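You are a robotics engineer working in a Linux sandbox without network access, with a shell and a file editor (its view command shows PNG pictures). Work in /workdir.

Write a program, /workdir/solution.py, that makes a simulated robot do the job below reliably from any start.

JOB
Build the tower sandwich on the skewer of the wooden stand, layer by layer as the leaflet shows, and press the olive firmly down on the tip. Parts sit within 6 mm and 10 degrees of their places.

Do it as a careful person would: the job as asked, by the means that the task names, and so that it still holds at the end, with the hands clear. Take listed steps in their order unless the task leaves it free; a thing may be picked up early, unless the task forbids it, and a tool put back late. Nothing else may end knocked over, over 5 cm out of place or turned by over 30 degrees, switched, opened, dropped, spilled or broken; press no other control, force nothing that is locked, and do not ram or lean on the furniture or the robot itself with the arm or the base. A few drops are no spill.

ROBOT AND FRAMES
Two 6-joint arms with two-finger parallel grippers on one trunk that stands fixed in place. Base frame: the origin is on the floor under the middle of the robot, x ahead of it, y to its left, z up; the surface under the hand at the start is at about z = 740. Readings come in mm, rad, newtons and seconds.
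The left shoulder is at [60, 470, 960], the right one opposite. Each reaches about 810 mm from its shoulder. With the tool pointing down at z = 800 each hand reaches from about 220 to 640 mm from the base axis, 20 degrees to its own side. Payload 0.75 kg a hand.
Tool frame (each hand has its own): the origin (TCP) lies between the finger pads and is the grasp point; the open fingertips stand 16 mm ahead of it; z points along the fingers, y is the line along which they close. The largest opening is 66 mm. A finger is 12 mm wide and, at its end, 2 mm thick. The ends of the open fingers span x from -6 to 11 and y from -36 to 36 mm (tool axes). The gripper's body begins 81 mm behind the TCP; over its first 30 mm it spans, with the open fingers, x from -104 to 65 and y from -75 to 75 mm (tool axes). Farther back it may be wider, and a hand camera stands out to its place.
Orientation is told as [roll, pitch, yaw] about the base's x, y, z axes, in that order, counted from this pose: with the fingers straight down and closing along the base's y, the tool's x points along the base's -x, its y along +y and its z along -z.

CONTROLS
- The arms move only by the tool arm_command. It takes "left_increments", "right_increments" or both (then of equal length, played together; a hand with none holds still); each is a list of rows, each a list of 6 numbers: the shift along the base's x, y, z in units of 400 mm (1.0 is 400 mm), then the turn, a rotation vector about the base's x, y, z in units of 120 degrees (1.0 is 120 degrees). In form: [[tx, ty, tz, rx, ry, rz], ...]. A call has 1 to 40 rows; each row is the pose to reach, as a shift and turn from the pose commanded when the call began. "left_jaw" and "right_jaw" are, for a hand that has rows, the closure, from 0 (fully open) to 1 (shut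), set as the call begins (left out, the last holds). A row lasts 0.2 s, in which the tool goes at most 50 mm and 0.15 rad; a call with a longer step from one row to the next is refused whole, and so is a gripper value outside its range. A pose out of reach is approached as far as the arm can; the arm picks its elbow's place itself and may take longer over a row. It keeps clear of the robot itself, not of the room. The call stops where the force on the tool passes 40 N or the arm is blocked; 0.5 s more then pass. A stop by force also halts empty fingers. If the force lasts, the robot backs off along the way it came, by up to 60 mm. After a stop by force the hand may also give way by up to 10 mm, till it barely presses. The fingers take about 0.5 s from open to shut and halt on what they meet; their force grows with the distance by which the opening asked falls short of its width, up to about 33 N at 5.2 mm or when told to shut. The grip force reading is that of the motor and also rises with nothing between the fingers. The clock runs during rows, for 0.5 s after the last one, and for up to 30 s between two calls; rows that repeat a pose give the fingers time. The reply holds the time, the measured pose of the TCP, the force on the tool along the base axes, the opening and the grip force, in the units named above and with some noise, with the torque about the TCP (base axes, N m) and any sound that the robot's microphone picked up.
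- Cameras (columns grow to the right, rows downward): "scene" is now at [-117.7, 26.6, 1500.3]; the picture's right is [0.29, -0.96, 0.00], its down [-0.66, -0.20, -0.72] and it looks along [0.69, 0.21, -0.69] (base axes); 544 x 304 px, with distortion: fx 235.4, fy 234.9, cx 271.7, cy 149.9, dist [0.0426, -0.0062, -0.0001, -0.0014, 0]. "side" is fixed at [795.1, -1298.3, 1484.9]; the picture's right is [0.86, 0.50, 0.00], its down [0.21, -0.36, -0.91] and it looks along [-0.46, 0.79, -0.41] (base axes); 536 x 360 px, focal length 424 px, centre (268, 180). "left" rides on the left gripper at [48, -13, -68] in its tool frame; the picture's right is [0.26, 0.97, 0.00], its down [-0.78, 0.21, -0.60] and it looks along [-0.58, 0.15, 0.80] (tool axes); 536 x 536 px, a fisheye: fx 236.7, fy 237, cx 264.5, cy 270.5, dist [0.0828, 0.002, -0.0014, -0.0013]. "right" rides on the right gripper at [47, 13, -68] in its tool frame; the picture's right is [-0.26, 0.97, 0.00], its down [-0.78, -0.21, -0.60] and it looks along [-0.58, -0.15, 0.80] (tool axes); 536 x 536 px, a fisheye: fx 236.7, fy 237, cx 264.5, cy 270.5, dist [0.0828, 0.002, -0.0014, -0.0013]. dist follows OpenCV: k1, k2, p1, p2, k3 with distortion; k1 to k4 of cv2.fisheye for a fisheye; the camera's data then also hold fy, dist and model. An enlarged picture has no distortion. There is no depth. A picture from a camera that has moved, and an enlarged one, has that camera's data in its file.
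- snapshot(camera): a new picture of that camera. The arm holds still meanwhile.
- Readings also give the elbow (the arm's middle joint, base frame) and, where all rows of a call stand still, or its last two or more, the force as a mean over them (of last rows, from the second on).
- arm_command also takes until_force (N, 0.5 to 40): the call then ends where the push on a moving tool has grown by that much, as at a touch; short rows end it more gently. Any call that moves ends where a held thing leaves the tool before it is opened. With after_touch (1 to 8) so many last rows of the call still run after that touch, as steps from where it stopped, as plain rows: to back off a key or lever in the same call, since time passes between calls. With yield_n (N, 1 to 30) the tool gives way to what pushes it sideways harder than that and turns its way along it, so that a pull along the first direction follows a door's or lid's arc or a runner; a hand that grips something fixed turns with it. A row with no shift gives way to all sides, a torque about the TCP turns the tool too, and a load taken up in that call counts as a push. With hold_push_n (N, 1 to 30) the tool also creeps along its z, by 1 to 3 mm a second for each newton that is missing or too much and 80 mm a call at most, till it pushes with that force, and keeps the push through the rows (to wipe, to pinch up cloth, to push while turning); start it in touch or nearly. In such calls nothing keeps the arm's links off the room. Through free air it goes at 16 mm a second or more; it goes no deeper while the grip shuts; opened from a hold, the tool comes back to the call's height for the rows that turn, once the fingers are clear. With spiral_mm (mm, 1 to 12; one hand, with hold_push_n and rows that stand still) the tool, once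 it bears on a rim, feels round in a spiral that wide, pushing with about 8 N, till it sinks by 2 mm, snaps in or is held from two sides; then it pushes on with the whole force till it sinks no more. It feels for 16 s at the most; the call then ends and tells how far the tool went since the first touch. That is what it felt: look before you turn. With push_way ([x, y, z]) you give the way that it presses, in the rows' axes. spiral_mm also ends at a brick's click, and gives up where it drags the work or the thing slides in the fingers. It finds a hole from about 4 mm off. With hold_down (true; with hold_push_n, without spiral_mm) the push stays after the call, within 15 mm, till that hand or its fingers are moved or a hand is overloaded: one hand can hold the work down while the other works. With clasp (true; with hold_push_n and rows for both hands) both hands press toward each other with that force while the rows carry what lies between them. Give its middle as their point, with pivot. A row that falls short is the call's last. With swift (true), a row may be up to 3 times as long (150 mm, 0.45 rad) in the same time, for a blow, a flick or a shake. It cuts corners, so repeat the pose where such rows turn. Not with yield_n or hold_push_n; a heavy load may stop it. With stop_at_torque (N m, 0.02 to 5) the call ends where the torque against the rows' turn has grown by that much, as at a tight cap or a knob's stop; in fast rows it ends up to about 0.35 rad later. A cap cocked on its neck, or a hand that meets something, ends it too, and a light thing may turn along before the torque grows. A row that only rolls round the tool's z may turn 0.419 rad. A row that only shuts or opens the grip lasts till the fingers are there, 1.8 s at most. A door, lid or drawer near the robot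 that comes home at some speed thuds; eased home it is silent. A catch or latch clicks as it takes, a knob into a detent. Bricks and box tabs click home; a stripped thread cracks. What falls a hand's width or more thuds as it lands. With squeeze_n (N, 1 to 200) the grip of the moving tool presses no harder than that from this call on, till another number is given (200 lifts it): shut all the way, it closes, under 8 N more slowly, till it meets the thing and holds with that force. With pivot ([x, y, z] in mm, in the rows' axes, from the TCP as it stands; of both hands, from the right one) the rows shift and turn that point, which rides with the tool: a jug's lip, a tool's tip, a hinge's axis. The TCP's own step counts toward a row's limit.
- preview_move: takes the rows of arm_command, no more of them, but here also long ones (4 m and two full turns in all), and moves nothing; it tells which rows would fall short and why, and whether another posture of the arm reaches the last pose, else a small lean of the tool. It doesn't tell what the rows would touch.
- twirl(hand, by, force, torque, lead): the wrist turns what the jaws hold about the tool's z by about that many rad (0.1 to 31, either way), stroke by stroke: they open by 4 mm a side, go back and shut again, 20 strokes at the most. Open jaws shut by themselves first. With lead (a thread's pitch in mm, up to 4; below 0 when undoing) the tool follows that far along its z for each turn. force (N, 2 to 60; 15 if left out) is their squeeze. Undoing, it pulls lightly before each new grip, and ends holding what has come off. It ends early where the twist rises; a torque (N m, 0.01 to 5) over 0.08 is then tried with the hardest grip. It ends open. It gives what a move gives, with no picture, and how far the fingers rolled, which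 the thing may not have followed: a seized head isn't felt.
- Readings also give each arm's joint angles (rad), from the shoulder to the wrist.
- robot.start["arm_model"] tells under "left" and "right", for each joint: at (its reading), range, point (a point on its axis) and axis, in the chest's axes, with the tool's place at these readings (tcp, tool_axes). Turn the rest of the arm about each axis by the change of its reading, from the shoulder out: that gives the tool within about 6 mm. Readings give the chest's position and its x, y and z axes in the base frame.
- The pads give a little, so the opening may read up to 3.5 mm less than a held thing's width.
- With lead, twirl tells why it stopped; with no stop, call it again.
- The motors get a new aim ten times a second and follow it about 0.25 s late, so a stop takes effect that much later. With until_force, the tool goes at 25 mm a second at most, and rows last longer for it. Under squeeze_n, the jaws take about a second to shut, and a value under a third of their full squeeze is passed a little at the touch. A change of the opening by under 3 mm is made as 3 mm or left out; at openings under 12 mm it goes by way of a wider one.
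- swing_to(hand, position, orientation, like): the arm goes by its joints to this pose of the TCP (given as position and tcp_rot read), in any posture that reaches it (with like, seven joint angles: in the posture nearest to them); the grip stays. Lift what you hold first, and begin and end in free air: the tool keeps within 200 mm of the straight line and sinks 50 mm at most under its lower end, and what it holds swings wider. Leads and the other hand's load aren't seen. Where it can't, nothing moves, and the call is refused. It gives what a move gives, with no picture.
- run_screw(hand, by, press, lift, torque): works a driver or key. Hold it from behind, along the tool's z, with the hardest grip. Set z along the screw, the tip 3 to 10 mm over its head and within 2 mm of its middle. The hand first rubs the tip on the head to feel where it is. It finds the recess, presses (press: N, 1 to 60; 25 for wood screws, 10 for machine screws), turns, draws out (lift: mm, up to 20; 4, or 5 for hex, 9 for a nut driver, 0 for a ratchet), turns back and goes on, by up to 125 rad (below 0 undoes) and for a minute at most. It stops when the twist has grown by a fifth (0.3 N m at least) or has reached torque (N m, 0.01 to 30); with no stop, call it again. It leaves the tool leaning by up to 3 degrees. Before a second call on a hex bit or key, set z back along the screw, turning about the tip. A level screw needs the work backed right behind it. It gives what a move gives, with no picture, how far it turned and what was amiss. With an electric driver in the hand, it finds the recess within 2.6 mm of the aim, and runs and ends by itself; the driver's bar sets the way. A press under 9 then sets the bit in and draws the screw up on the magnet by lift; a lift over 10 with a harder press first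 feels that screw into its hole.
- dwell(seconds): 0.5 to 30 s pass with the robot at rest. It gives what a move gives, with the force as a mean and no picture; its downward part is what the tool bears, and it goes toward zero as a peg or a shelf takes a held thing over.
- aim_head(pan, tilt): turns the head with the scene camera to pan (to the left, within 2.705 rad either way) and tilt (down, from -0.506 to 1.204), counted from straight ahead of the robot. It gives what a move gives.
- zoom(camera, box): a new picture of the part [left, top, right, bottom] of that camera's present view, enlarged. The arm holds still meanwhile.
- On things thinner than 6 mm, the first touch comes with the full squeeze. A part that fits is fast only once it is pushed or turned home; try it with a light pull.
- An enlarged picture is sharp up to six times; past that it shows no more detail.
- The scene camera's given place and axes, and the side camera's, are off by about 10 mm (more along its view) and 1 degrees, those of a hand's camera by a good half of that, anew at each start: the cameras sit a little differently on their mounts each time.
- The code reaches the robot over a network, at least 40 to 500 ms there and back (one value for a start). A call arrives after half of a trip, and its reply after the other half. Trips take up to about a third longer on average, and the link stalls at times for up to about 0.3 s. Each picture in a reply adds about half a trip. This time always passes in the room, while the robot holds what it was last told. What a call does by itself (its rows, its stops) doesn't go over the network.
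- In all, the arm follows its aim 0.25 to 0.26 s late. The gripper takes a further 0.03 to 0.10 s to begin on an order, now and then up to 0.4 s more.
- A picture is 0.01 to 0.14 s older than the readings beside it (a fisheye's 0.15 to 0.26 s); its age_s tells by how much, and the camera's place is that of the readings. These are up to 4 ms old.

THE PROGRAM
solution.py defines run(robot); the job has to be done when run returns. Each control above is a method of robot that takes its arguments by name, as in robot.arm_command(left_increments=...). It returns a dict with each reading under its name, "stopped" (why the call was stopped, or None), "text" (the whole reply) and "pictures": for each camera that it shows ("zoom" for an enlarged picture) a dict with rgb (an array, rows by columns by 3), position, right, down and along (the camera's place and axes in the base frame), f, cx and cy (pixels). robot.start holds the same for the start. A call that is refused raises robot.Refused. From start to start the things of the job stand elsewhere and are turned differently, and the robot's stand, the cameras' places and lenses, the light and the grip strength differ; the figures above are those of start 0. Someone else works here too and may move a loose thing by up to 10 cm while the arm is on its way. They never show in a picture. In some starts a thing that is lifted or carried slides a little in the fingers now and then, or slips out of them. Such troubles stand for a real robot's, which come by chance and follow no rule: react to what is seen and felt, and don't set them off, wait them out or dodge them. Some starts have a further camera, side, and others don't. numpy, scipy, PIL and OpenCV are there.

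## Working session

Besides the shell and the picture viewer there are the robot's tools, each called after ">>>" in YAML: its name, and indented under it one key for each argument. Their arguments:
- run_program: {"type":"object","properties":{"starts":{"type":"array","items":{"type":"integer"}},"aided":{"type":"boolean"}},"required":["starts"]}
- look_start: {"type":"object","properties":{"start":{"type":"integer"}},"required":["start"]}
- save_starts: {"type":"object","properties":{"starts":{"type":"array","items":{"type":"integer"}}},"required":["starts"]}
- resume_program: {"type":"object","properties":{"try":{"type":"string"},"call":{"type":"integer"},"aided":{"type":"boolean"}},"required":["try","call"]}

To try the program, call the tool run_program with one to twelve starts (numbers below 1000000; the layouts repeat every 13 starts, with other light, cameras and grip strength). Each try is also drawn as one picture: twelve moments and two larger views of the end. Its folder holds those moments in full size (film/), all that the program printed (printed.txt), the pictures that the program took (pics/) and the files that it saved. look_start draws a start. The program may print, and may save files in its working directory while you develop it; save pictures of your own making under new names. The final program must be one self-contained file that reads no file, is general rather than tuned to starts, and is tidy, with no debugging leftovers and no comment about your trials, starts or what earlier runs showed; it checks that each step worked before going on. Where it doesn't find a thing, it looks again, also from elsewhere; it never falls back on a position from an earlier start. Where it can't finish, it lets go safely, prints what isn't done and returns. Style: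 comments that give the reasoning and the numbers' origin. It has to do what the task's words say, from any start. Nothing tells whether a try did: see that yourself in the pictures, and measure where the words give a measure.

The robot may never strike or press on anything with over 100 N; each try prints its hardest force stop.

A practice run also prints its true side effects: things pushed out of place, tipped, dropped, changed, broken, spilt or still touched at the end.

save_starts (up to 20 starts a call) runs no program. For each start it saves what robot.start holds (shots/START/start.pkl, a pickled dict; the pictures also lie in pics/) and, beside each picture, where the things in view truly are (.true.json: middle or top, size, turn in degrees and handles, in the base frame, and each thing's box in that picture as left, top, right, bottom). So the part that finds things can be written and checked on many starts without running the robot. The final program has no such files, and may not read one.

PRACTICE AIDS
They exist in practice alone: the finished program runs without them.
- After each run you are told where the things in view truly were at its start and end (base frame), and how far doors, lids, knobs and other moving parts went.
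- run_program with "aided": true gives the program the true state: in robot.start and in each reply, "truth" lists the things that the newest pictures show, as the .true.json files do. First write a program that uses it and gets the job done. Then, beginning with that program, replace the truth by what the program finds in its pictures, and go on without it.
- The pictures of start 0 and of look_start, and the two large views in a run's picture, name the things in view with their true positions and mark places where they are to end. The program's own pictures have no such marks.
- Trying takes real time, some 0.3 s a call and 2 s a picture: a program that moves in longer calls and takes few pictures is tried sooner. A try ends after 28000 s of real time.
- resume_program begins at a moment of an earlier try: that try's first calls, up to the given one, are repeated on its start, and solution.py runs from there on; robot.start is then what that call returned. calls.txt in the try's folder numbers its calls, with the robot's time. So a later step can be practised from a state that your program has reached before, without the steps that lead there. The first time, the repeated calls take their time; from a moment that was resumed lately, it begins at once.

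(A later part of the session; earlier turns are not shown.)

```bash
cd /workdir; ls dev/parts; wc -l dev/parts/*; cat dev/build.sh
```

```text
p0_head.py
p1_geom.py
p2_picture.py
p3_shapes.py
p4_arm.py
p5_calib.py
p6_table.py
p7_grips.py
p8_scene.py
p9_plan.py
pa_job.py
    48 dev/parts/p0_head.py
   130 dev/parts/p1_geom.py
   159 dev/parts/p2_picture.py
   329 dev/parts/p3_shapes.py
   321 dev/parts/p4_arm.py
   136 dev/parts/p5_calib.py
   189 dev/parts/p6_table.py
    90 dev/parts/p7_grips.py
   148 dev/parts/p8_scene.py
   114 dev/parts/p9_plan.py
   397 dev/parts/pa_job.py
  2061 total
#!/bin/bash
# build.sh [experiment.py] : dev build with recorder;  build.sh final : clean build
cd /workdir
if [ "$1" = final ]; then cat dev/parts/p*.py | grep -v '# DEV$' > solution.py
else cat dev/parts/p*.py $1 dev/rec.py > solution.py; fi
python3 -m py_compile solution.py
```

```bash
cd /workdir; cat dev/parts/pa_job*
```

```text
# ---------------------------------------------------------------- the job

SQUEEZE = 5  # N; soft food keeps a dent from about 7 N on
ATTEMPTS = 12  # for each layer
# At this lean the fingers' lower edge, which slants by 23 degrees, lies level. PAD is the point on
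# it, 12 mm from the tip, with which the olive is pressed: shut, the fingers are 14 mm wide there.
PRESSING_LEAN, PAD = -1.17, np.array([-6.9, 0, 4.6])


class Job:
    def __init__(self, robot):
        self.link = Link(robot)
        self.arms = [Arm(self.link, "left"), Arm(self.link, "right")]
        self.scene_error = np.zeros(6)
        self.table = Table()
        self.sought = Counter()  # the pieces that the hand cameras have last sought in vain
        self.moves = Counter()  # how often each kind has been moved before its turn
        self.pressed = False
        self.draw = np.random.default_rng(0).uniform

    # Looking

    def parking(self, arm):
        """Before its own shoulder and high up, a hand hides nothing of the table."""
        return pose(leaning(0, 0.3), (300, arm.sign * 520, 1120))

    def park(self, arm, boxes):
        if np.linalg.norm(gap(arm.tool, self.parking(arm))[:3]) > 40:
            arm.travel(self.parking(arm), boxes, rest=0)

    def clear_view(self):
        """Lift the hands over the height of skewer and leaflet, wherever those are, and park."""
        for arm in self.arms:
            way_up = arm.line(arm.tool, shifted(arm.tool, UP * max(1090 - arm.tool[2, 3], 0)), 15)
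            arm.follow(way_up[arm.slack(way_up) > 0.05], rest=0)  # as far as it reaches
        for arm in self.arms:
            arm.travel(self.parking(arm), [Box(500, 100, 0, 400, 700, 0, TIP_Z + 20)], rest=0)
        eye = np.array(self.link.robot.start["pictures"]["scene"]["position"])
        ahead = np.array([470, np.mean(WORK_Y), BOARD_Z]) - eye
        self.link.command("aim_head", pan=0.0, tilt=float(np.arctan2(-ahead[2], ahead[0])))
        self.link.command("dwell", seconds=0.5)

    def overview(self):
        """The table, stitched from six enlarged parts of the scene camera's view."""
        wide = self.link.picture("scene")
        tiles = []
        xs, ys = np.array([WORK_X[0], 480, WORK_X[1]]), np.linspace(*WORK_Y, 4)
        for i in range(2):
            for j in range(3):
                corners = wide.project([(x, y, BOARD_Z) for x in xs[i:i + 2] for y in ys[j:j + 2]])
                low = np.maximum(corners.min(axis=0) - 3, 0)
                high = np.minimum(corners.max(axis=0) + 3, wide.size)
                tiles.append(self.link.picture("scene", np.r_[low, high]))
        mosaic = stitch(wide, tiles)
        mosaic.frame = nudged(mosaic.given, self.scene_error)
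        stamp(mosaic)  # DEV
        return mosaic

    def survey(self):
        for arm in self.arms:
            self.park(arm, self.table.boxes())
        snap(self)  # DEV
        self.table.read(self.overview(), [arm.held.kind for arm in self.holders()])

    def search(self):
        """Seek the missing pieces with the hand cameras: round the stand, then all over the table."""
        table = self.table
        everywhere = np.mgrid[260:800:90, -450:700:90, BOARD_Z:BOARD_Z + 1].reshape(3, -1).T
        for marks, count in ((ring(120, count=10)[0] + [*table.stand, BOARD_Z], 3), (everywhere, 6)):
            for arm in self.arms:
                for tool in viewpoints(arm, marks, table.wide_berth(), count, self.draw):
                    if table.missing():
                        arm.travel(tool, table.wide_berth(), margin=40, opening=WIDEST)
                        picture = arm.look()
                        table.add_pieces(picture, 110, table.not_wood(picture))
                self.park(arm, table.wide_berth())
        self.sought = table.missing()

    def prepare(self):
        """Find the things, and calibrate arms and cameras on the pieces' holes."""
        self.clear_view()
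        mosaic, table = self.overview(), Table()
        table.read(mosaic)
        self.table = table
        marked = [p for p in table.pieces if p.blob.hole is not None and p.tilt < 0.7]
        if len(marked) < 6:
            raise Trouble("too few of the pieces are to be seen")
        views = [[], []]
        for close in (False, True):
            marks, boxes = np.array([top_of(piece) for piece in marked]), table.wide_berth()
            for arm, pictures in zip(self.arms, views):
                for tool in viewpoints(arm, marks, boxes, 12, self.draw, close):
                    arm.travel(tool, boxes, margin=30 if close else 50)
                    pictures.append(only_holes(arm.look()))
                self.park(arm, boxes)
            self.scene_error, agreeing = calibrate(self.arms, views, mosaic, marked)
            if min(agreeing) < 25:  # each gives two figures, and an arm has 21 unknowns
                raise Trouble("the cameras don't agree on where the pieces are")
            table = Table()
            table.read(self.overview())
            self.table = table
            note("agreeing", *agreeing)  # DEV
        note("board", np.array(table.board), np.array(table.leaflet[:1]))  # DEV
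        for a in self.arms: note(np.round(np.where(Arm.SPREAD < 0.5, 1000, 1) * a.errors, 1))  # DEV

    def choose(self):
        """How to take which piece next."""
        table, kind = self.table, RECIPE[self.table.built]

        def move(piece):
            self.moves[piece.kind] += 1
            return Planner(self.arms, table, piece.kind).relay([piece])

        def first_of(pieces):  # no kind is moved about more than three times
            grips = (move(piece) for piece in pieces if self.moves[piece.kind] < 3)
            return next((grip for grip in grips if grip.relay), NO_GRIP)

        grip = first_of(hemmed_in(self.arms, table))
        pieces = [piece for piece in table.pieces if piece.kind is kind]
        if grip is NO_GRIP:
            planner = Planner(self.arms, table, kind)
            grip = planner.relay(pieces, planner.direct(pieces))
        if grip.cost >= NO_GRIP.cost and pieces:  # its neighbours may be in the hand's way
            apart = {piece: np.linalg.norm(piece.middle - pieces[0].middle) for piece in table.pieces}
            grip = first_of(piece for piece in sorted(apart, key=apart.get) if 0 < apart[piece] < 100)
        if grip.cost >= NO_GRIP.cost:  # they may have been seen badly, so they are sought anew
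            table.pieces = [piece for piece in table.pieces if piece not in pieces]
            raise Trouble(f"no {kind.name} lies where it can be gripped")
        note("LAYER", table.built + 1, str(grip.piece), "tilt %.2f" % grip.piece.tilt, grip.arm.side, "lean", grip.lean, "cost %.1f" % grip.cost, "heading %.0f" % np.degrees(heading_of(grip.frame)), "RELAY" * grip.relay)  # DEV
        return grip

    # Picking up and setting down

    def locate(self, arm, piece):
        """The piece as the hand camera sees it. The overview's slanting look helps with the tilt."""
        for _ in range(3):
            picture = arm.look(piece.middle, piece.kind.width * 0.7 + 14)
            outlines = [outline_of(picture, piece, 12)]
            frame, misfit = explain(piece.kind, outlines, self.table.supports())
            note("  locate", frame[:3, 3] - piece.middle, frame[:3, 2], "%.2f" % misfit)  # DEV
            if np.linalg.norm(frame[:3, 3] - piece.middle) < 6:
                break
            piece = Piece(piece.kind, frame)  # so far off, its outline may have been cut short
        if piece.blob:
            outlines.append(Outline(piece.blob, piece.middle))
            outlines[1].noise *= 2
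            frame, misfit = explain(piece.kind, outlines, self.table.supports())
            note("    both", frame[:3, 3] - piece.middle, frame[:3, 2], "%.2f" % misfit)  # DEV
        if misfit > 1.8:
            raise Trouble(f"the {piece.kind.name} doesn't lie as it seemed to")
        if piece.kind is OLIVE and abs(frame[2, 2]) < 0.5:  # on its side: the end with no hole is its top
            if (frame[:3, 2] @ outlines[0].axes[:, 2] < 0) != (outlines[0].hole is None):
                frame = frame @ pose(turn(0, np.pi))
        return Piece(piece.kind, frame, piece.blob)

    def take(self, grip):
        """Grip a piece and lift it."""
        arm, piece, kind, table = grip.arm, grip.piece, grip.piece.kind, self.table
        hand = hand_on(kind, grip.lean)
        for _ in range(3):
            arm.travel(raised(grip.frame @ hand, HOVER), table.boxes(), opening=opening_for(kind))
            table.pieces.remove(piece)  # if it isn't found here, it has to be sought anew
            piece = self.locate(arm, piece)
            table.pieces.append(piece)
            grips = grips_on(arm, piece, grip.lean, table, grip.relay)
            if not grips:
                raise Trouble(f"the {kind.name} can't be gripped as planned")
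            grip = min(grips, key=lambda other: other.cost + 20 * np.linalg.norm(
                gap(arm.tool, other.frame @ hand)[3:]))
            step = gap(arm.tool, raised(grip.frame @ hand, HOVER))
            if np.linalg.norm(step[:2]) < 10 and np.linalg.norm(step[3:]) < 0.25:
                break
        arm.glide(raised(grip.frame @ hand, piece.surface[:, 2].max() - piece.middle[2] + 10), rest=1)
        try:
            arm.settle(grip.frame @ hand, level=1.5, stride=6)
            note("  at grip", gap(grip.frame @ hand, arm.tool) * [1, 1, 1, 57.3, 57.3, 57.3])  # DEV
            arm.follow([], rest=5, opening=0, squeeze_n=SQUEEZE)
            frame = np.linalg.inv(arm.tool) @ grip.frame
            frame[1, 3] = 0  # the jaws have centred it, and turned it square to themselves
            frame[:3, :3] = from_rotvec(np.cross(frame[:3, 1], [0, 1, 0])) @ frame[:3, :3]
            arm.held = Piece(kind, frame)
            self.check_grip(arm, grip.relay)
        except Trouble:
            self.leave(arm, kind)
            raise
        table.pieces.remove(piece)
        arm.glide(raised(arm.tool, HOVER), rest=0)
        self.check_grip(arm, grip.relay)

    def check_grip(self, arm, relay=False):
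        """Soft food gives by an eighth in the grip, and the pads by a little more."""
        kind, width = arm.held.kind, arm.reading("width")
        sizes = [kind.width] + [kind.height] * (relay and is_stout(kind))
        if not 0.75 * min(sizes) - 2 < width < max(sizes) + 4:
            raise Trouble(f"the {kind.name} isn't in the fingers as it should be")

    def measure_held(self, arm, swing=False):
        """Find the held piece's hole, as it may have slid; returns by how much it has."""
        self.check_grip(arm)
        held, tool = arm.held, arm.tool
        picture = arm.look((tool @ held.frame)[:3, 3], 20)
        picture.frame = np.linalg.inv(tool) @ picture.frame
        squash = min((arm.reading("width") + 1) / held.kind.width, 1)
        if held.kind is OLIVE:
            found, clarity = sight_outline(picture, held, squash, 8)
        else:
            found, clarity = sight_hole(picture, held, squash, 11)
        swung, sure = sight_swing(picture, found, squash) if swing and held.kind is not OLIVE else (found, 0)
        note("  held", (np.linalg.inv(held.frame) @ found.frame)[:2, 3], "%.2f" % clarity, "swing %.1f %.2f" % (np.degrees(to_rotvec((np.linalg.inv(held.frame) @ swung.frame)[:3, :3])[1]), sure), "width", arm.reading("width"), arm.reading("gripper_force"))  # DEV
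        if clarity < 0.38:
            raise Trouble(f"the {held.kind.name} sits awry in the fingers")
        arm.held = swung if sure > 0.56 else found
        return np.linalg.norm(found.middle - held.middle)

    def leave(self, arm, kind):
        """Open the fingers round a piece that lies on the table, and lift them off it."""
        arm.held = None
        arm.follow([], rest=2, opening=opening_for(kind))
        arm.glide(raised(arm.tool, HOVER), rest=0)

    def set_down(self, arm):
        """Lay the held piece level on a free spot of the board."""
        kind, table = arm.held.kind, self.table
        hand = np.linalg.inv(arm.held.frame)
        # A little higher, if the fingertips would touch the board first.
        hand = shifted(hand, UP * max(0.5, 2.5 - kind.height / 2 - place(hand, FINGERTIP)[:, 2].min()))
        frame = Planner(self.arms, table, kind).staging(arm, hand)[1]
        if frame is None:
            raise Trouble(f"there is no room to set the {kind.name} down")
        note("  set down at", frame[:3, 3], "%.0f" % np.degrees(heading_of(frame)))  # DEV
        arm.travel(raised(frame @ hand, HOVER), table.boxes(), rest=1)
        try:
            arm.glide(raised(frame @ hand, 10), rest=1)
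            arm.settle(frame @ hand, level=3, stride=4)
        finally:  # if it has slid, it meets the board sooner
            table.pieces.append(Piece(kind, frame))
            self.leave(arm, kind)

    # Threading

    def aim(self, arm):
        """Bring the held piece's hole over the tip. Returns the tool's pose as a function of the
        height of the piece's middle."""
        kind, table = arm.held.kind, self.table
        cost, heading = Planner(self.arms, table, kind).threading(arm, np.linalg.inv(arm.held.frame))
        if cost == np.inf:
            raise Trouble(f"the {kind.name} sits awry in the fingers")
        skewer, over = table.stand, TIP_Z + kind.height / 2

        def tool_at(level):
            return upright(*skewer, level, heading) @ np.linalg.inv(arm.held.frame)

        arm.travel(shifted(tool_at(over + 22), sighting_shift(arm, heading)), table.boxes())
        skewer, clarity = sight_tip(arm.look(np.r_[skewer, TIP_Z - 8], 25), skewer, 4.5)
        note("  tip", skewer - table.stand, "%.2f" % clarity, "heading %.0f cost %.1f" % (np.degrees(heading), cost))  # DEV
        if clarity < 0.27:
            raise Trouble("the skewer's tip isn't where it should be")
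        arm.glide(tool_at(over + 20), rest=1)
        for _ in range(3):
            slid = self.measure_held(arm)
            arm.settle(tool_at(over + 6), height=4, stride=6)
            if slid < 1.5:
                return tool_at
        raise Trouble(f"the {kind.name} keeps sliding in the fingers")

    def thread(self, arm):
        """Take the held piece down the skewer and leave it on the layer below."""
        kind = arm.held.kind
        tool_at = self.aim(arm)
        end = Planner(self.arms, self.table, kind).release_level(np.linalg.inv(arm.held.frame))
        level = TIP_Z - 10 + kind.height / 2
        try:
            arm.glide(tool_at(level), stride=4)
            note("  through", gap(tool_at(level), arm.tool)[:3])  # DEV
            # Had it met the tip beside the hole, it would have been pushed aside in the fingers.
            if self.measure_held(arm) > 3:
                raise Trouble(f"the {kind.name} has missed the tip")
        except Trouble:
            arm.glide(shifted(arm.tool, 45 * UP), stride=6)
            raise
        try:
            for level in np.linspace(level, end + 6, max(int((level - end + 54) / 60), 0) + 1)[1:]:
                arm.glide(tool_at(level), stride=10, rest=1)
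            arm.settle(tool_at(end), level=2.5, height=2.5, stride=3, rest=2)
            note("  down", gap(tool_at(end), arm.tool)[:3], arm.reading("force"), arm.reading("width"))  # DEV
        finally:  # wherever the way down ends, the piece slides on by itself
            arm.held = None
            arm.follow([], rest=2, opening=opening_for(kind))
            arm.glide(arm.tool @ pose(position=-45 * UP), rest=1)
        arm.look(np.r_[self.table.stand, end], 40)  # DEV

    def press(self):
        """Press on the olive's flat top with the side of the shut fingers till it snaps home."""
        table = self.table
        axes = leaning(np.radians(np.arange(0, 360, 5)), PRESSING_LEAN)
        tools = pose(axes, np.r_[table.stand, UNDERSIDES[-1] + OLIVE.height] - axes @ PAD)
        paths = np.stack([raised(tools, height) for height in (35, 0, -8)], axis=1)
        costs = np.array([path_costs(arm, paths, [table.board] + table.tower()[:-1], table.loose(), 1)
                          for arm in self.arms])
        if costs.min() == np.inf:
            raise Trouble("no hand can reach the top of the olive")
        # Of the ways that cost alike, the one with the most room in the joints.
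        costs -= 0.1 * np.array([arm.slack(arm.angles_for(tools)) for arm in self.arms])
        side, way = np.unravel_index(costs.argmin(), costs.shape)
        arm, tool = self.arms[side], tools[way]
        note("PRESS", arm.side, way * 5, "%.2f" % costs.min())  # DEV
        arm.travel(raised(tool, 35), table.boxes(), opening=0, squeeze_n=SQUEEZE)
        arm.settle(raised(tool, 5), level=1.5, height=2.5, stride=6)
        self.link.sounds = ""
        # The arm gives by 1 mm for 2 N, so each step of 3 mm presses by 6 N more. It snaps at about
        # 12 N, where 17 are read, and sinks by 2 mm; a hand 9 mm lower has slid off.
        for _ in range(16):
            sunk = tool[2, 3] - arm.tool[2, 3]
            if arm.follow(arm.line(arm.tool, raised(tool, -sunk - 3), 15), rest=4):
                break
            note("  press", gap(tool, arm.tool)[:3], arm.reading("mean force"))  # DEV
            if "snap" in self.link.sounds or arm.reading("mean force")[2] > 30 or sunk > 9:
                break
        self.pressed = "snap" in self.link.sounds
        arm.follow(arm.line(arm.tool, raised(arm.tool, 60), 8))
        arm.look(np.r_[table.stand, TIP_Z], 40)  # DEV
        if not self.pressed:
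            raise Trouble("the olive hasn't snapped home")

    # The whole job

    def holders(self):
        """The arms that still hold a piece. Where it has slipped out, the fingers have shut."""
        for arm in self.arms:
            if arm.reading("width") < 5:
                arm.held = None
        return [arm for arm in self.arms if arm.held]

    def advance(self):
        """Look at the table, and do what is then to be done next. Returns whether all is done."""
        table = self.table
        self.survey()
        if self.holders():  # after a mishap, it is laid down and taken afresh
            self.set_down(self.holders()[0])
        elif table.built == len(RECIPE):
            if self.pressed:
                return True
            self.press()
        else:
            kind = RECIPE[table.built]
            if table.missing() - self.sought or all(p.kind is not kind for p in table.pieces):
                self.search()
            grip = self.choose()
            self.take(grip)
            if grip.relay:
                self.set_down(grip.arm)
            else:
                self.measure_held(grip.arm, swing=True)
                self.thread(grip.arm)
                for arm in self.arms:
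                    arm.mishaps = []
        return False

    def build(self):
        """Work till all is done, or till one layer has used up its attempts."""
        attempts, prepared = Counter(), False
        while attempts[self.table.built] < ATTEMPTS:
            attempts[self.table.built] += 1
            try:
                if not prepared:
                    self.prepare()
                    prepared = True
                if self.advance():
                    return True
            except (Trouble, ValueError) as trouble:  # the latter where a picture makes no sense
                trace()  # DEV
                print(f"Layer {min(self.table.built + 1, len(RECIPE))}: {trouble}.")
                for arm in self.arms:
                    arm.mishaps.append(arm.tool)
        return False

    def give_up(self):
        """Lay down what is held, and take the hands away."""
        try:
            for arm in self.holders():
                self.set_down(arm)
            for arm in self.arms if self.table.board else []:
                self.park(arm, self.table.boxes())
        except Trouble as trouble:
            print(f"The hands aren't clear: {trouble}.")


def run(robot):
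    job = Job(robot)
    if job.build():
        print("All layers are on the skewer, and the olive has snapped home.")
        return
    job.give_up()
    left = [kind.name for kind in RECIPE[job.table.built:]]
    print("Not done:", ", ".join(left + ["pressing the olive down"]) + ".")
```

```bash
cd /workdir; cat dev/parts/p0* dev/parts/p1* dev/parts/p2*
```

```text
"""Build the tower sandwich on the skewer. Lengths are in mm, angles in rad."""

from collections import Counter, namedtuple
from copy import copy
from functools import cache, cached_property, partial

import cv2
import numpy as np
from scipy import ndimage
from scipy.optimize import least_squares, linear_sum_assignment
from scipy.spatial.transform import Rotation

TABLE_Z = 740.0  # given with the job
BOARD_Z = TABLE_Z + 12  # the cutting board is 12 mm thick
WORK_X, WORK_Y = (180, 880), (-540, 760)  # the part of the table that the hands can reach

# Sizes and colours of the things, measured in the cameras' pictures. A thing is a square with
# rounded corners (round where corner = width / 2) whose upper and lower edges are rounded off
# by `bevel` = (across, along its hole). Colour is hue in degrees, saturation, and brightness
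# relative to the board.
Kind = namedtuple("Kind", "name width height corner bevel colour")
LARGE_TOAST = Kind("large toast", 54.3, 12, 6.5, (1.2, 1), (33.5, 0.57, 0.83))
MEDIUM_TOAST = Kind("medium toast", 44.6, 12, 5.5, (1.2, 1), (33.5, 0.57, 0.83))
SMALL_TOAST = Kind("small toast", 33.8, 12, 4, (1.2, 1), (33.5, 0.57, 0.83))
PATTY = Kind("chicken patty", 53.5, 13, 26.75, (6, 2.5), (25, 0.64, 0.66))
CHEDDAR = Kind("cheddar", 44, 9, 3, (0.7, 0.5), (34.5, 0.76, 1.08))
TOMATO = Kind("tomato", 49.5, 9, 24.75, (1, 1), (8.5, 0.74, 0.96))
OMELETTE = Kind("omelette", 48.5, 11, 8, (2, 2), (49, 0.52, 1.06))
SAUSAGE = Kind("sausage", 41.6, 10, 20.8, (1, 1), (10, 0.37, 1.0))
CUCUMBER = Kind("cucumber", 36.6, 9, 18.3, (1, 0.7), (82, 0.25, 1.0))
FRANKFURTER = Kind("frankfurter", 24, 16, 12, (1, 1), (14.5, 0.61, 0.66))
CHERRY = Kind("cherry tomato", 26, 22, 13, (5, 11), (4, 0.8, 0.75))
OLIVE = Kind("olive", 19.3, 27, 9.65, (3.7, 13.5), (67, 0.59, 0.51))
PLATE = Kind("stand", 150, 16, 75, (3, 2), (26.5, 0.53, 0.62))  # the stand's wooden disc
PLATE_TOP = BOARD_Z + 20
TIP_Z = BOARD_Z + 245

# The leaflet's layers, from the bottom up.
RECIPE = [LARGE_TOAST, PATTY, CHEDDAR, TOMATO, LARGE_TOAST, OMELETTE, SAUSAGE, TOMATO,
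          MEDIUM_TOAST, CHEDDAR, SAUSAGE, CUCUMBER, MEDIUM_TOAST, CUCUMBER, SMALL_TOAST,
          FRANKFURTER, SMALL_TOAST, CHERRY, OLIVE]
# The height of each layer's underside. The olive's blind hole takes the tip's last 12.5 mm.
UNDERSIDES = np.cumsum([PLATE_TOP] + [kind.height for kind in RECIPE[:-1]], dtype=float)
UNDERSIDES[-1] = TIP_Z - 12.5


class Trouble(Exception):
    """A step that did not work."""


# ---------------------------------------------------------------- geometry

UP = np.array([0.0, 0.0, 1.0])
TOOL_DOWN = np.diag([-1.0, 1.0, -1.0])  # the tool's axes at roll = pitch = yaw = 0


def turn(axis, angle):
    """Rotation matrix (or a stack of them) about coordinate axis 0, 1 or 2."""
    angle = np.asarray(angle, float)
    i, j = (axis + 1) % 3, (axis + 2) % 3
    matrix = np.zeros(angle.shape + (3, 3))
    matrix[..., axis, axis] = 1
    matrix[..., i, i] = matrix[..., j, j] = np.cos(angle)
    matrix[..., j, i] = np.sin(angle)
    matrix[..., i, j] = -np.sin(angle)
    return matrix


def from_rotvec(vector):
    return cv2.Rodrigues(np.array(vector, float))[0]


def to_rotvec(matrix):
    return Rotation.from_matrix(matrix).as_rotvec()


def pose(rotation=np.eye(3), position=(0, 0, 0)):
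    """4 x 4 pose (or a stack of them)."""
    result = np.zeros(np.shape(rotation)[:-2] + (4, 4))
    result[..., :3, :3], result[..., :3, 3], result[..., 3, 3] = rotation, position, 1
    return result


def shifted(frame, shift):
    return pose(frame[:3, :3], frame[:3, 3] + shift)


def nudged(frame, step):
    """The pose after a shift step[:3] and a turn step[3:] about its own origin."""
    return pose(from_rotvec(step[3:6]) @ frame[:3, :3], frame[:3, 3] + step[:3])


def gap(start, end):
    """The step for nudged() that leads from one pose to another."""
    return np.r_[end[:3, 3] - start[:3, 3], to_rotvec(end[:3, :3] @ start[:3, :3].T)]


def place(frame, points):
    """Points given in a frame (or a stack of frames), in the frame's parent."""
    return points @ np.swapaxes(frame[..., :3, :3], -1, -2) + frame[..., None, :3, 3]


def unit(vectors):
    return vectors / np.linalg.norm(vectors, axis=-1, keepdims=True)


def angle_between(a, b):
    return np.arccos(np.clip(np.sum(unit(a) * unit(b), axis=-1), -1, 1))


def leaning(yaw, lean):
    """Tool axes with the fingers leaning from straight down toward the heading yaw."""
    return turn(2, yaw) @ turn(1, -lean) @ TOOL_DOWN


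class Chain:
    """One arm's kinematics, with sizes and ranges taken from robot.start["arm_model"].

    Its own six angles: heading, upper arm's rise, elbow's bend, forearm's roll,
    wrist's bend, hand's roll. The last three axes meet, so the inverse is closed.
    """

    AXES = (2, 1, 1, 0, 1, 0)
    SENSE = np.array([1, -1, 1, 1, 1, 1])
    READINGS = [0, 1, 3, 4, 5, 6]  # the third of the seven readings is a fixed joint
    LINK_TO_TOOL = np.array([[0.0, 0, 1], [0, 1, 0], [-1, 0, 0]])

    def __init__(self, model, chest):
        points = np.array(model["point"])[[1, 3, 5]] + chest
        tcp = np.array(model["tcp"]) + chest
        self.shoulder = points[0]
        self.lengths = np.linalg.norm(np.diff(np.vstack([points, tcp]), axis=0), axis=1)
        at = np.array(model["at"])[self.READINGS]
        angles = self.inverse(pose(np.array(model["tool_axes"]).T, tcp))
        given_axes = np.array(model["axis"])[self.READINGS]
        self.sign = np.sign(np.sum(self.links(angles)[2] * given_axes, axis=1))
        self.zero = angles - self.sign * at
        ranges = np.array(model["range"])[self.READINGS]
        self.low, self.high = np.sort(self.zero + self.sign * ranges.T, axis=0)

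    def from_readings(self, readings):
        return self.zero + self.sign * np.array(readings)[self.READINGS]

    def links(self, angles):
        """Tool pose, a point on each joint's axis, and the axes; angles may be a stack."""
        rotation, point, points, axes = np.eye(3), self.shoulder, [], []
        reach = (0, self.lengths[0], self.lengths[1], 0, 0, self.lengths[2])
        for joint, axis in enumerate(self.AXES):
            rotation = rotation @ turn(axis, self.SENSE[joint] * angles[..., joint])
            axes.append(self.SENSE[joint] * rotation[..., axis])
            points.append(np.broadcast_to(point, axes[-1].shape))
            point = point + reach[joint] * rotation[..., 0]
        return pose(rotation @ self.LINK_TO_TOOL, point), np.stack(points, -2), np.stack(axes, -2)

    def forward(self, angles):
        return self.links(angles)[0]

    def inverse(self, tool):
        """Elbow-up angles with the wrist bent downward; NaN where out of reach."""
        upper, fore, hand = self.lengths
        wrist = tool[..., :3, 3] - hand * tool[..., :3, 2] - self.shoulder
        span = np.linalg.norm(wrist, axis=-1)
        cosine = (span ** 2 - upper ** 2 - fore ** 2) / (2 * upper * fore)
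        bend = np.arccos(np.where(np.abs(cosine) <= 1, cosine, np.nan))
        heading = np.arctan2(wrist[..., 1], wrist[..., 0])
        rise = (np.arcsin(wrist[..., 2] / span)
                + np.arctan2(fore * np.sin(bend), upper + fore * np.cos(bend)))
        forearm = turn(2, heading) @ turn(1, bend - rise)
        rest = np.swapaxes(forearm, -1, -2) @ tool[..., :3, :3] @ self.LINK_TO_TOOL.T
        return np.stack([heading, rise, bend, np.arctan2(rest[..., 1, 0], -rest[..., 2, 0]),
                         np.arccos(np.clip(rest[..., 0, 0], -1, 1)),
                         np.arctan2(rest[..., 0, 1], rest[..., 0, 2])], axis=-1)

    def levers(self, angles):
        """Lever (m) of the hand's weight about each joint, which makes it sag."""
        tool, points, axes = self.links(angles)
        middle = (tool[..., :3, 3] + points[..., 5, :]) / 2
        return np.sum(axes * np.cross(middle[..., None, :] - points, -UP), axis=-1) / 1000


# ---------------------------------------------------------------- pictures

def tint_of(rgb):
    """A camera's colour cast: board, table and walls are all grey or white."""
    pixels = rgb.reshape(-1, 3).astype(float)
    pixels = pixels[(pixels.min(axis=1) > 80) & (pixels.max(axis=1) < 245)]
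    tint = np.median(pixels / pixels.mean(axis=1, keepdims=True), axis=0)
    return tint.astype(np.float32)


class Picture:
    """A picture without colour cast, with its lens and the camera's pose."""

    def __init__(self, data, tint):
        rgb = data["rgb"].astype(np.float32)
        # Burnt-out white has lost the cast, so it must not be corrected.
        burnt = np.clip((rgb.max(axis=2, keepdims=True) - 245) / 10, 0, 1)
        burnt *= np.clip((rgb.min(axis=2, keepdims=True) - 200) / 20, 0, 1)
        self.rgb = rgb / tint * (1 - burnt) + burnt * rgb.mean(axis=2, keepdims=True)
        u, _, vt = np.linalg.svd(np.array([data["right"], data["down"], data["along"]]).T)
        self.given = pose(u @ vt, data["position"])  # as the robot believes it
        self.frame = self.given  # as calibrated
        self.focal = np.array([data["f"], data.get("fy", data["f"])])
        self.centre = np.array([data["cx"], data["cy"]])
        self.model = data.get("model")
        self.dist = np.array(data.get("dist", []), float)
        self.size = np.array(self.rgb.shape[1::-1])

    def lens(self, local):
        """Pixels of points in the camera's own axes."""
        if self.model == "fisheye":
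            radius = np.hypot(local[:, 0], local[:, 1]) + 1e-9
            theta = np.arctan2(radius, local[:, 2])
            bent = theta * np.polyval(np.r_[self.dist[::-1], 1], theta ** 2)
            flat = local[:, :2] * (bent / radius)[:, None]
        else:
            flat = local[:, :2] / np.maximum(local[:, 2:], 1e-3)
            if self.model == "radial":
                flat = cv2.projectPoints(np.c_[flat, np.ones(len(flat))], np.zeros(3),
                                         np.zeros(3), np.eye(3), self.dist)[0][:, 0]
        return flat * self.focal + self.centre

    def project(self, points):
        return self.lens((np.atleast_2d(points) - self.frame[:3, 3]) @ self.frame[:3, :3])

    def bearings(self, pixels):
        """Unit rays of pixels in the camera's own axes."""
        flat = (np.atleast_2d(pixels) - self.centre) / self.focal
        if self.model == "fisheye":
            theta = bent = np.linalg.norm(flat, axis=1) + 1e-9
            for _ in range(12):
                theta = bent / np.polyval(np.r_[self.dist[::-1], 1], theta ** 2)
            return np.c_[flat * (np.sin(theta) / bent)[:, None], np.cos(theta)]
        if self.model == "radial":
            flat = cv2.undistortPoints(flat[:, None], np.eye(3), self.dist)[:, 0]
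        return unit(np.c_[flat, np.ones(len(flat))])

    def rays(self, pixels):
        return self.bearings(pixels) @ self.frame[:3, :3].T

    def on_level(self, pixels, height):
        """Where the pixels' rays meet a level plane."""
        rays, eye = self.rays(pixels), self.frame[:3, 3]
        return eye + rays * ((height - eye[2]) / np.minimum(rays[:, 2:], -1e-6))

    def shows(self, pixels, margin=0):
        inside = np.all((pixels >= margin) & (pixels <= self.size - 1 - margin), axis=1)
        if self.model == "fisheye":  # its image circle ends about 285 px from the middle
            inside &= np.linalg.norm(pixels - self.centre, axis=1) < 280 - margin
        return inside

    def sample(self, pixels, image=None):
        """Interpolated values at an array of pixels whose last axis is (column, row)."""
        grid = np.asarray(pixels, np.float32)
        grid = grid if grid.ndim == 3 else grid[None]
        values = cv2.remap(self.rgb if image is None else image, grid[..., 0], grid[..., 1],
                           cv2.INTER_LINEAR, borderMode=cv2.BORDER_REPLICATE)
        return values if np.ndim(pixels) == 3 else values[0]

    @cached_property
    def smooth(self):
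        return cv2.GaussianBlur(self.rgb, (0, 0), 0.8)

    @cached_property
    def tinge(self):
        """How coloured each pixel is: over 1 for food and wood, next to 0 for board, steel,
        shadows and the robot.

        Blurred reflections in the steel reach a saturation of 0.2 and the palest warm food has
        0.3. Cucumber is paler still, but nothing else on the table is green.
        """
        red, green, blue = np.moveaxis(self.smooth, 2, 0)
        top = np.maximum(red, green) + 40  # damps the grain of dark parts
        return np.maximum((red - np.minimum(green, blue)) / 0.235,
                          (green - (red + blue) / 2) / 0.07) / top

    @cached_property
    def vivid(self):
        return ndimage.binary_opening(self.tinge > 1, np.ones((3, 3)))

    @cached_property
    def white(self):
        """Brightness of the board, the brightest large thing in view."""
        return np.percentile(self.rgb.mean(axis=2), 90)

    def hue_apart(self, hue):
        """By how many degrees each pixel's hue differs from this one."""
        return np.abs((cv2.cvtColor(self.smooth, cv2.COLOR_RGB2HSV)[..., 0] - hue + 180) % 360 - 180)

    def changes(self, earlier):
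        """Mask of what has changed since a picture of the same view. The two most alike
        neighbours in the tower differ by a quarter in brightness or in one colour."""
        ratio = np.log((self.smooth + 20) / (earlier.smooth + 20))
        ratio -= np.median(ratio[::4, ::4], axis=(0, 1))  # the exposure isn't steady
        return np.abs(ratio).max(axis=2) > 0.12


def glare_in(mosaic):
    """Where a lamp whitens a glossy top, and so would cut a piece in two. Unlike the shaded gap
    between two pieces, such a gap in the colour is as bright as any part of the board nearby."""
    disc = cv2.getStructuringElement(cv2.MORPH_ELLIPSE, (21, 21))
    gaps = cv2.morphologyEx(np.uint8(mosaic.vivid), cv2.MORPH_CLOSE, disc) > 0
    value = np.uint8(mosaic.smooth.max(axis=2).clip(0, 510) / 2)
    board = ndimage.maximum_filter(cv2.medianBlur(value, 41), 101)
    pale = ndimage.binary_opening((value >= board) | (mosaic.tinge > 0.6), np.ones((3, 3)))
    seeds = ndimage.binary_opening(gaps & pale & ~mosaic.vivid, np.ones((3, 3)))
    return ndimage.binary_dilation(seeds, iterations=12, mask=pale)


def stitch(wide, tiles):
    """One sharp picture of the table, from the scene camera's place but looking straight down.

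    At the table one pixel is one millimetre. The tiles' exposure is matched to the wide view.
    """
    eye = wide.given[:3, 3]
    size = (WORK_Y[1] - WORK_Y[0], WORK_X[1] - WORK_X[0])
    mosaic = Picture({"rgb": np.zeros((size[1], size[0], 3)), "position": eye,
                      "right": [0, -1, 0], "down": [-1, 0, 0], "along": [0, 0, -1],
                      "f": eye[2] - BOARD_Z, "cx": WORK_Y[1] - eye[1], "cy": WORK_X[1] - eye[0]},
                     np.ones(3, np.float32))
    columns, rows = np.meshgrid(np.arange(size[0]), np.arange(size[1]))
    rays = mosaic.rays(np.c_[columns.ravel(), rows.ravel()])
    coarse = wide.lens(rays.reshape(*rows.shape, 3)[::10, ::10].reshape(-1, 3) @ wide.given[:3, :3])
    total, weights = np.zeros_like(mosaic.rgb), np.zeros(rows.shape, np.float32)
    for tile in tiles:
        pixels = tile.lens(rays @ tile.given[:3, :3]).reshape(*rows.shape, 2)
        weight = np.clip(np.minimum(pixels, tile.size - 1 - pixels).min(axis=2) - 1, 0, 40)
        warped = tile.sample(pixels)
        shared = weight[::10, ::10].ravel() > 0
        if shared.any():
            level = wide.sample(coarse[shared]).sum(axis=1) + 1
            gain = np.median(level / (warped[::10, ::10].reshape(-1, 3)[shared].sum(axis=1) + 1))
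            total += warped * (gain * weight[..., None])
            weights += weight
    mosaic.rgb = (total / np.maximum(weights, 1e-3)[..., None]).astype(np.float32)
    mosaic.vivid = mosaic.vivid | glare_in(mosaic)
    return mosaic
```

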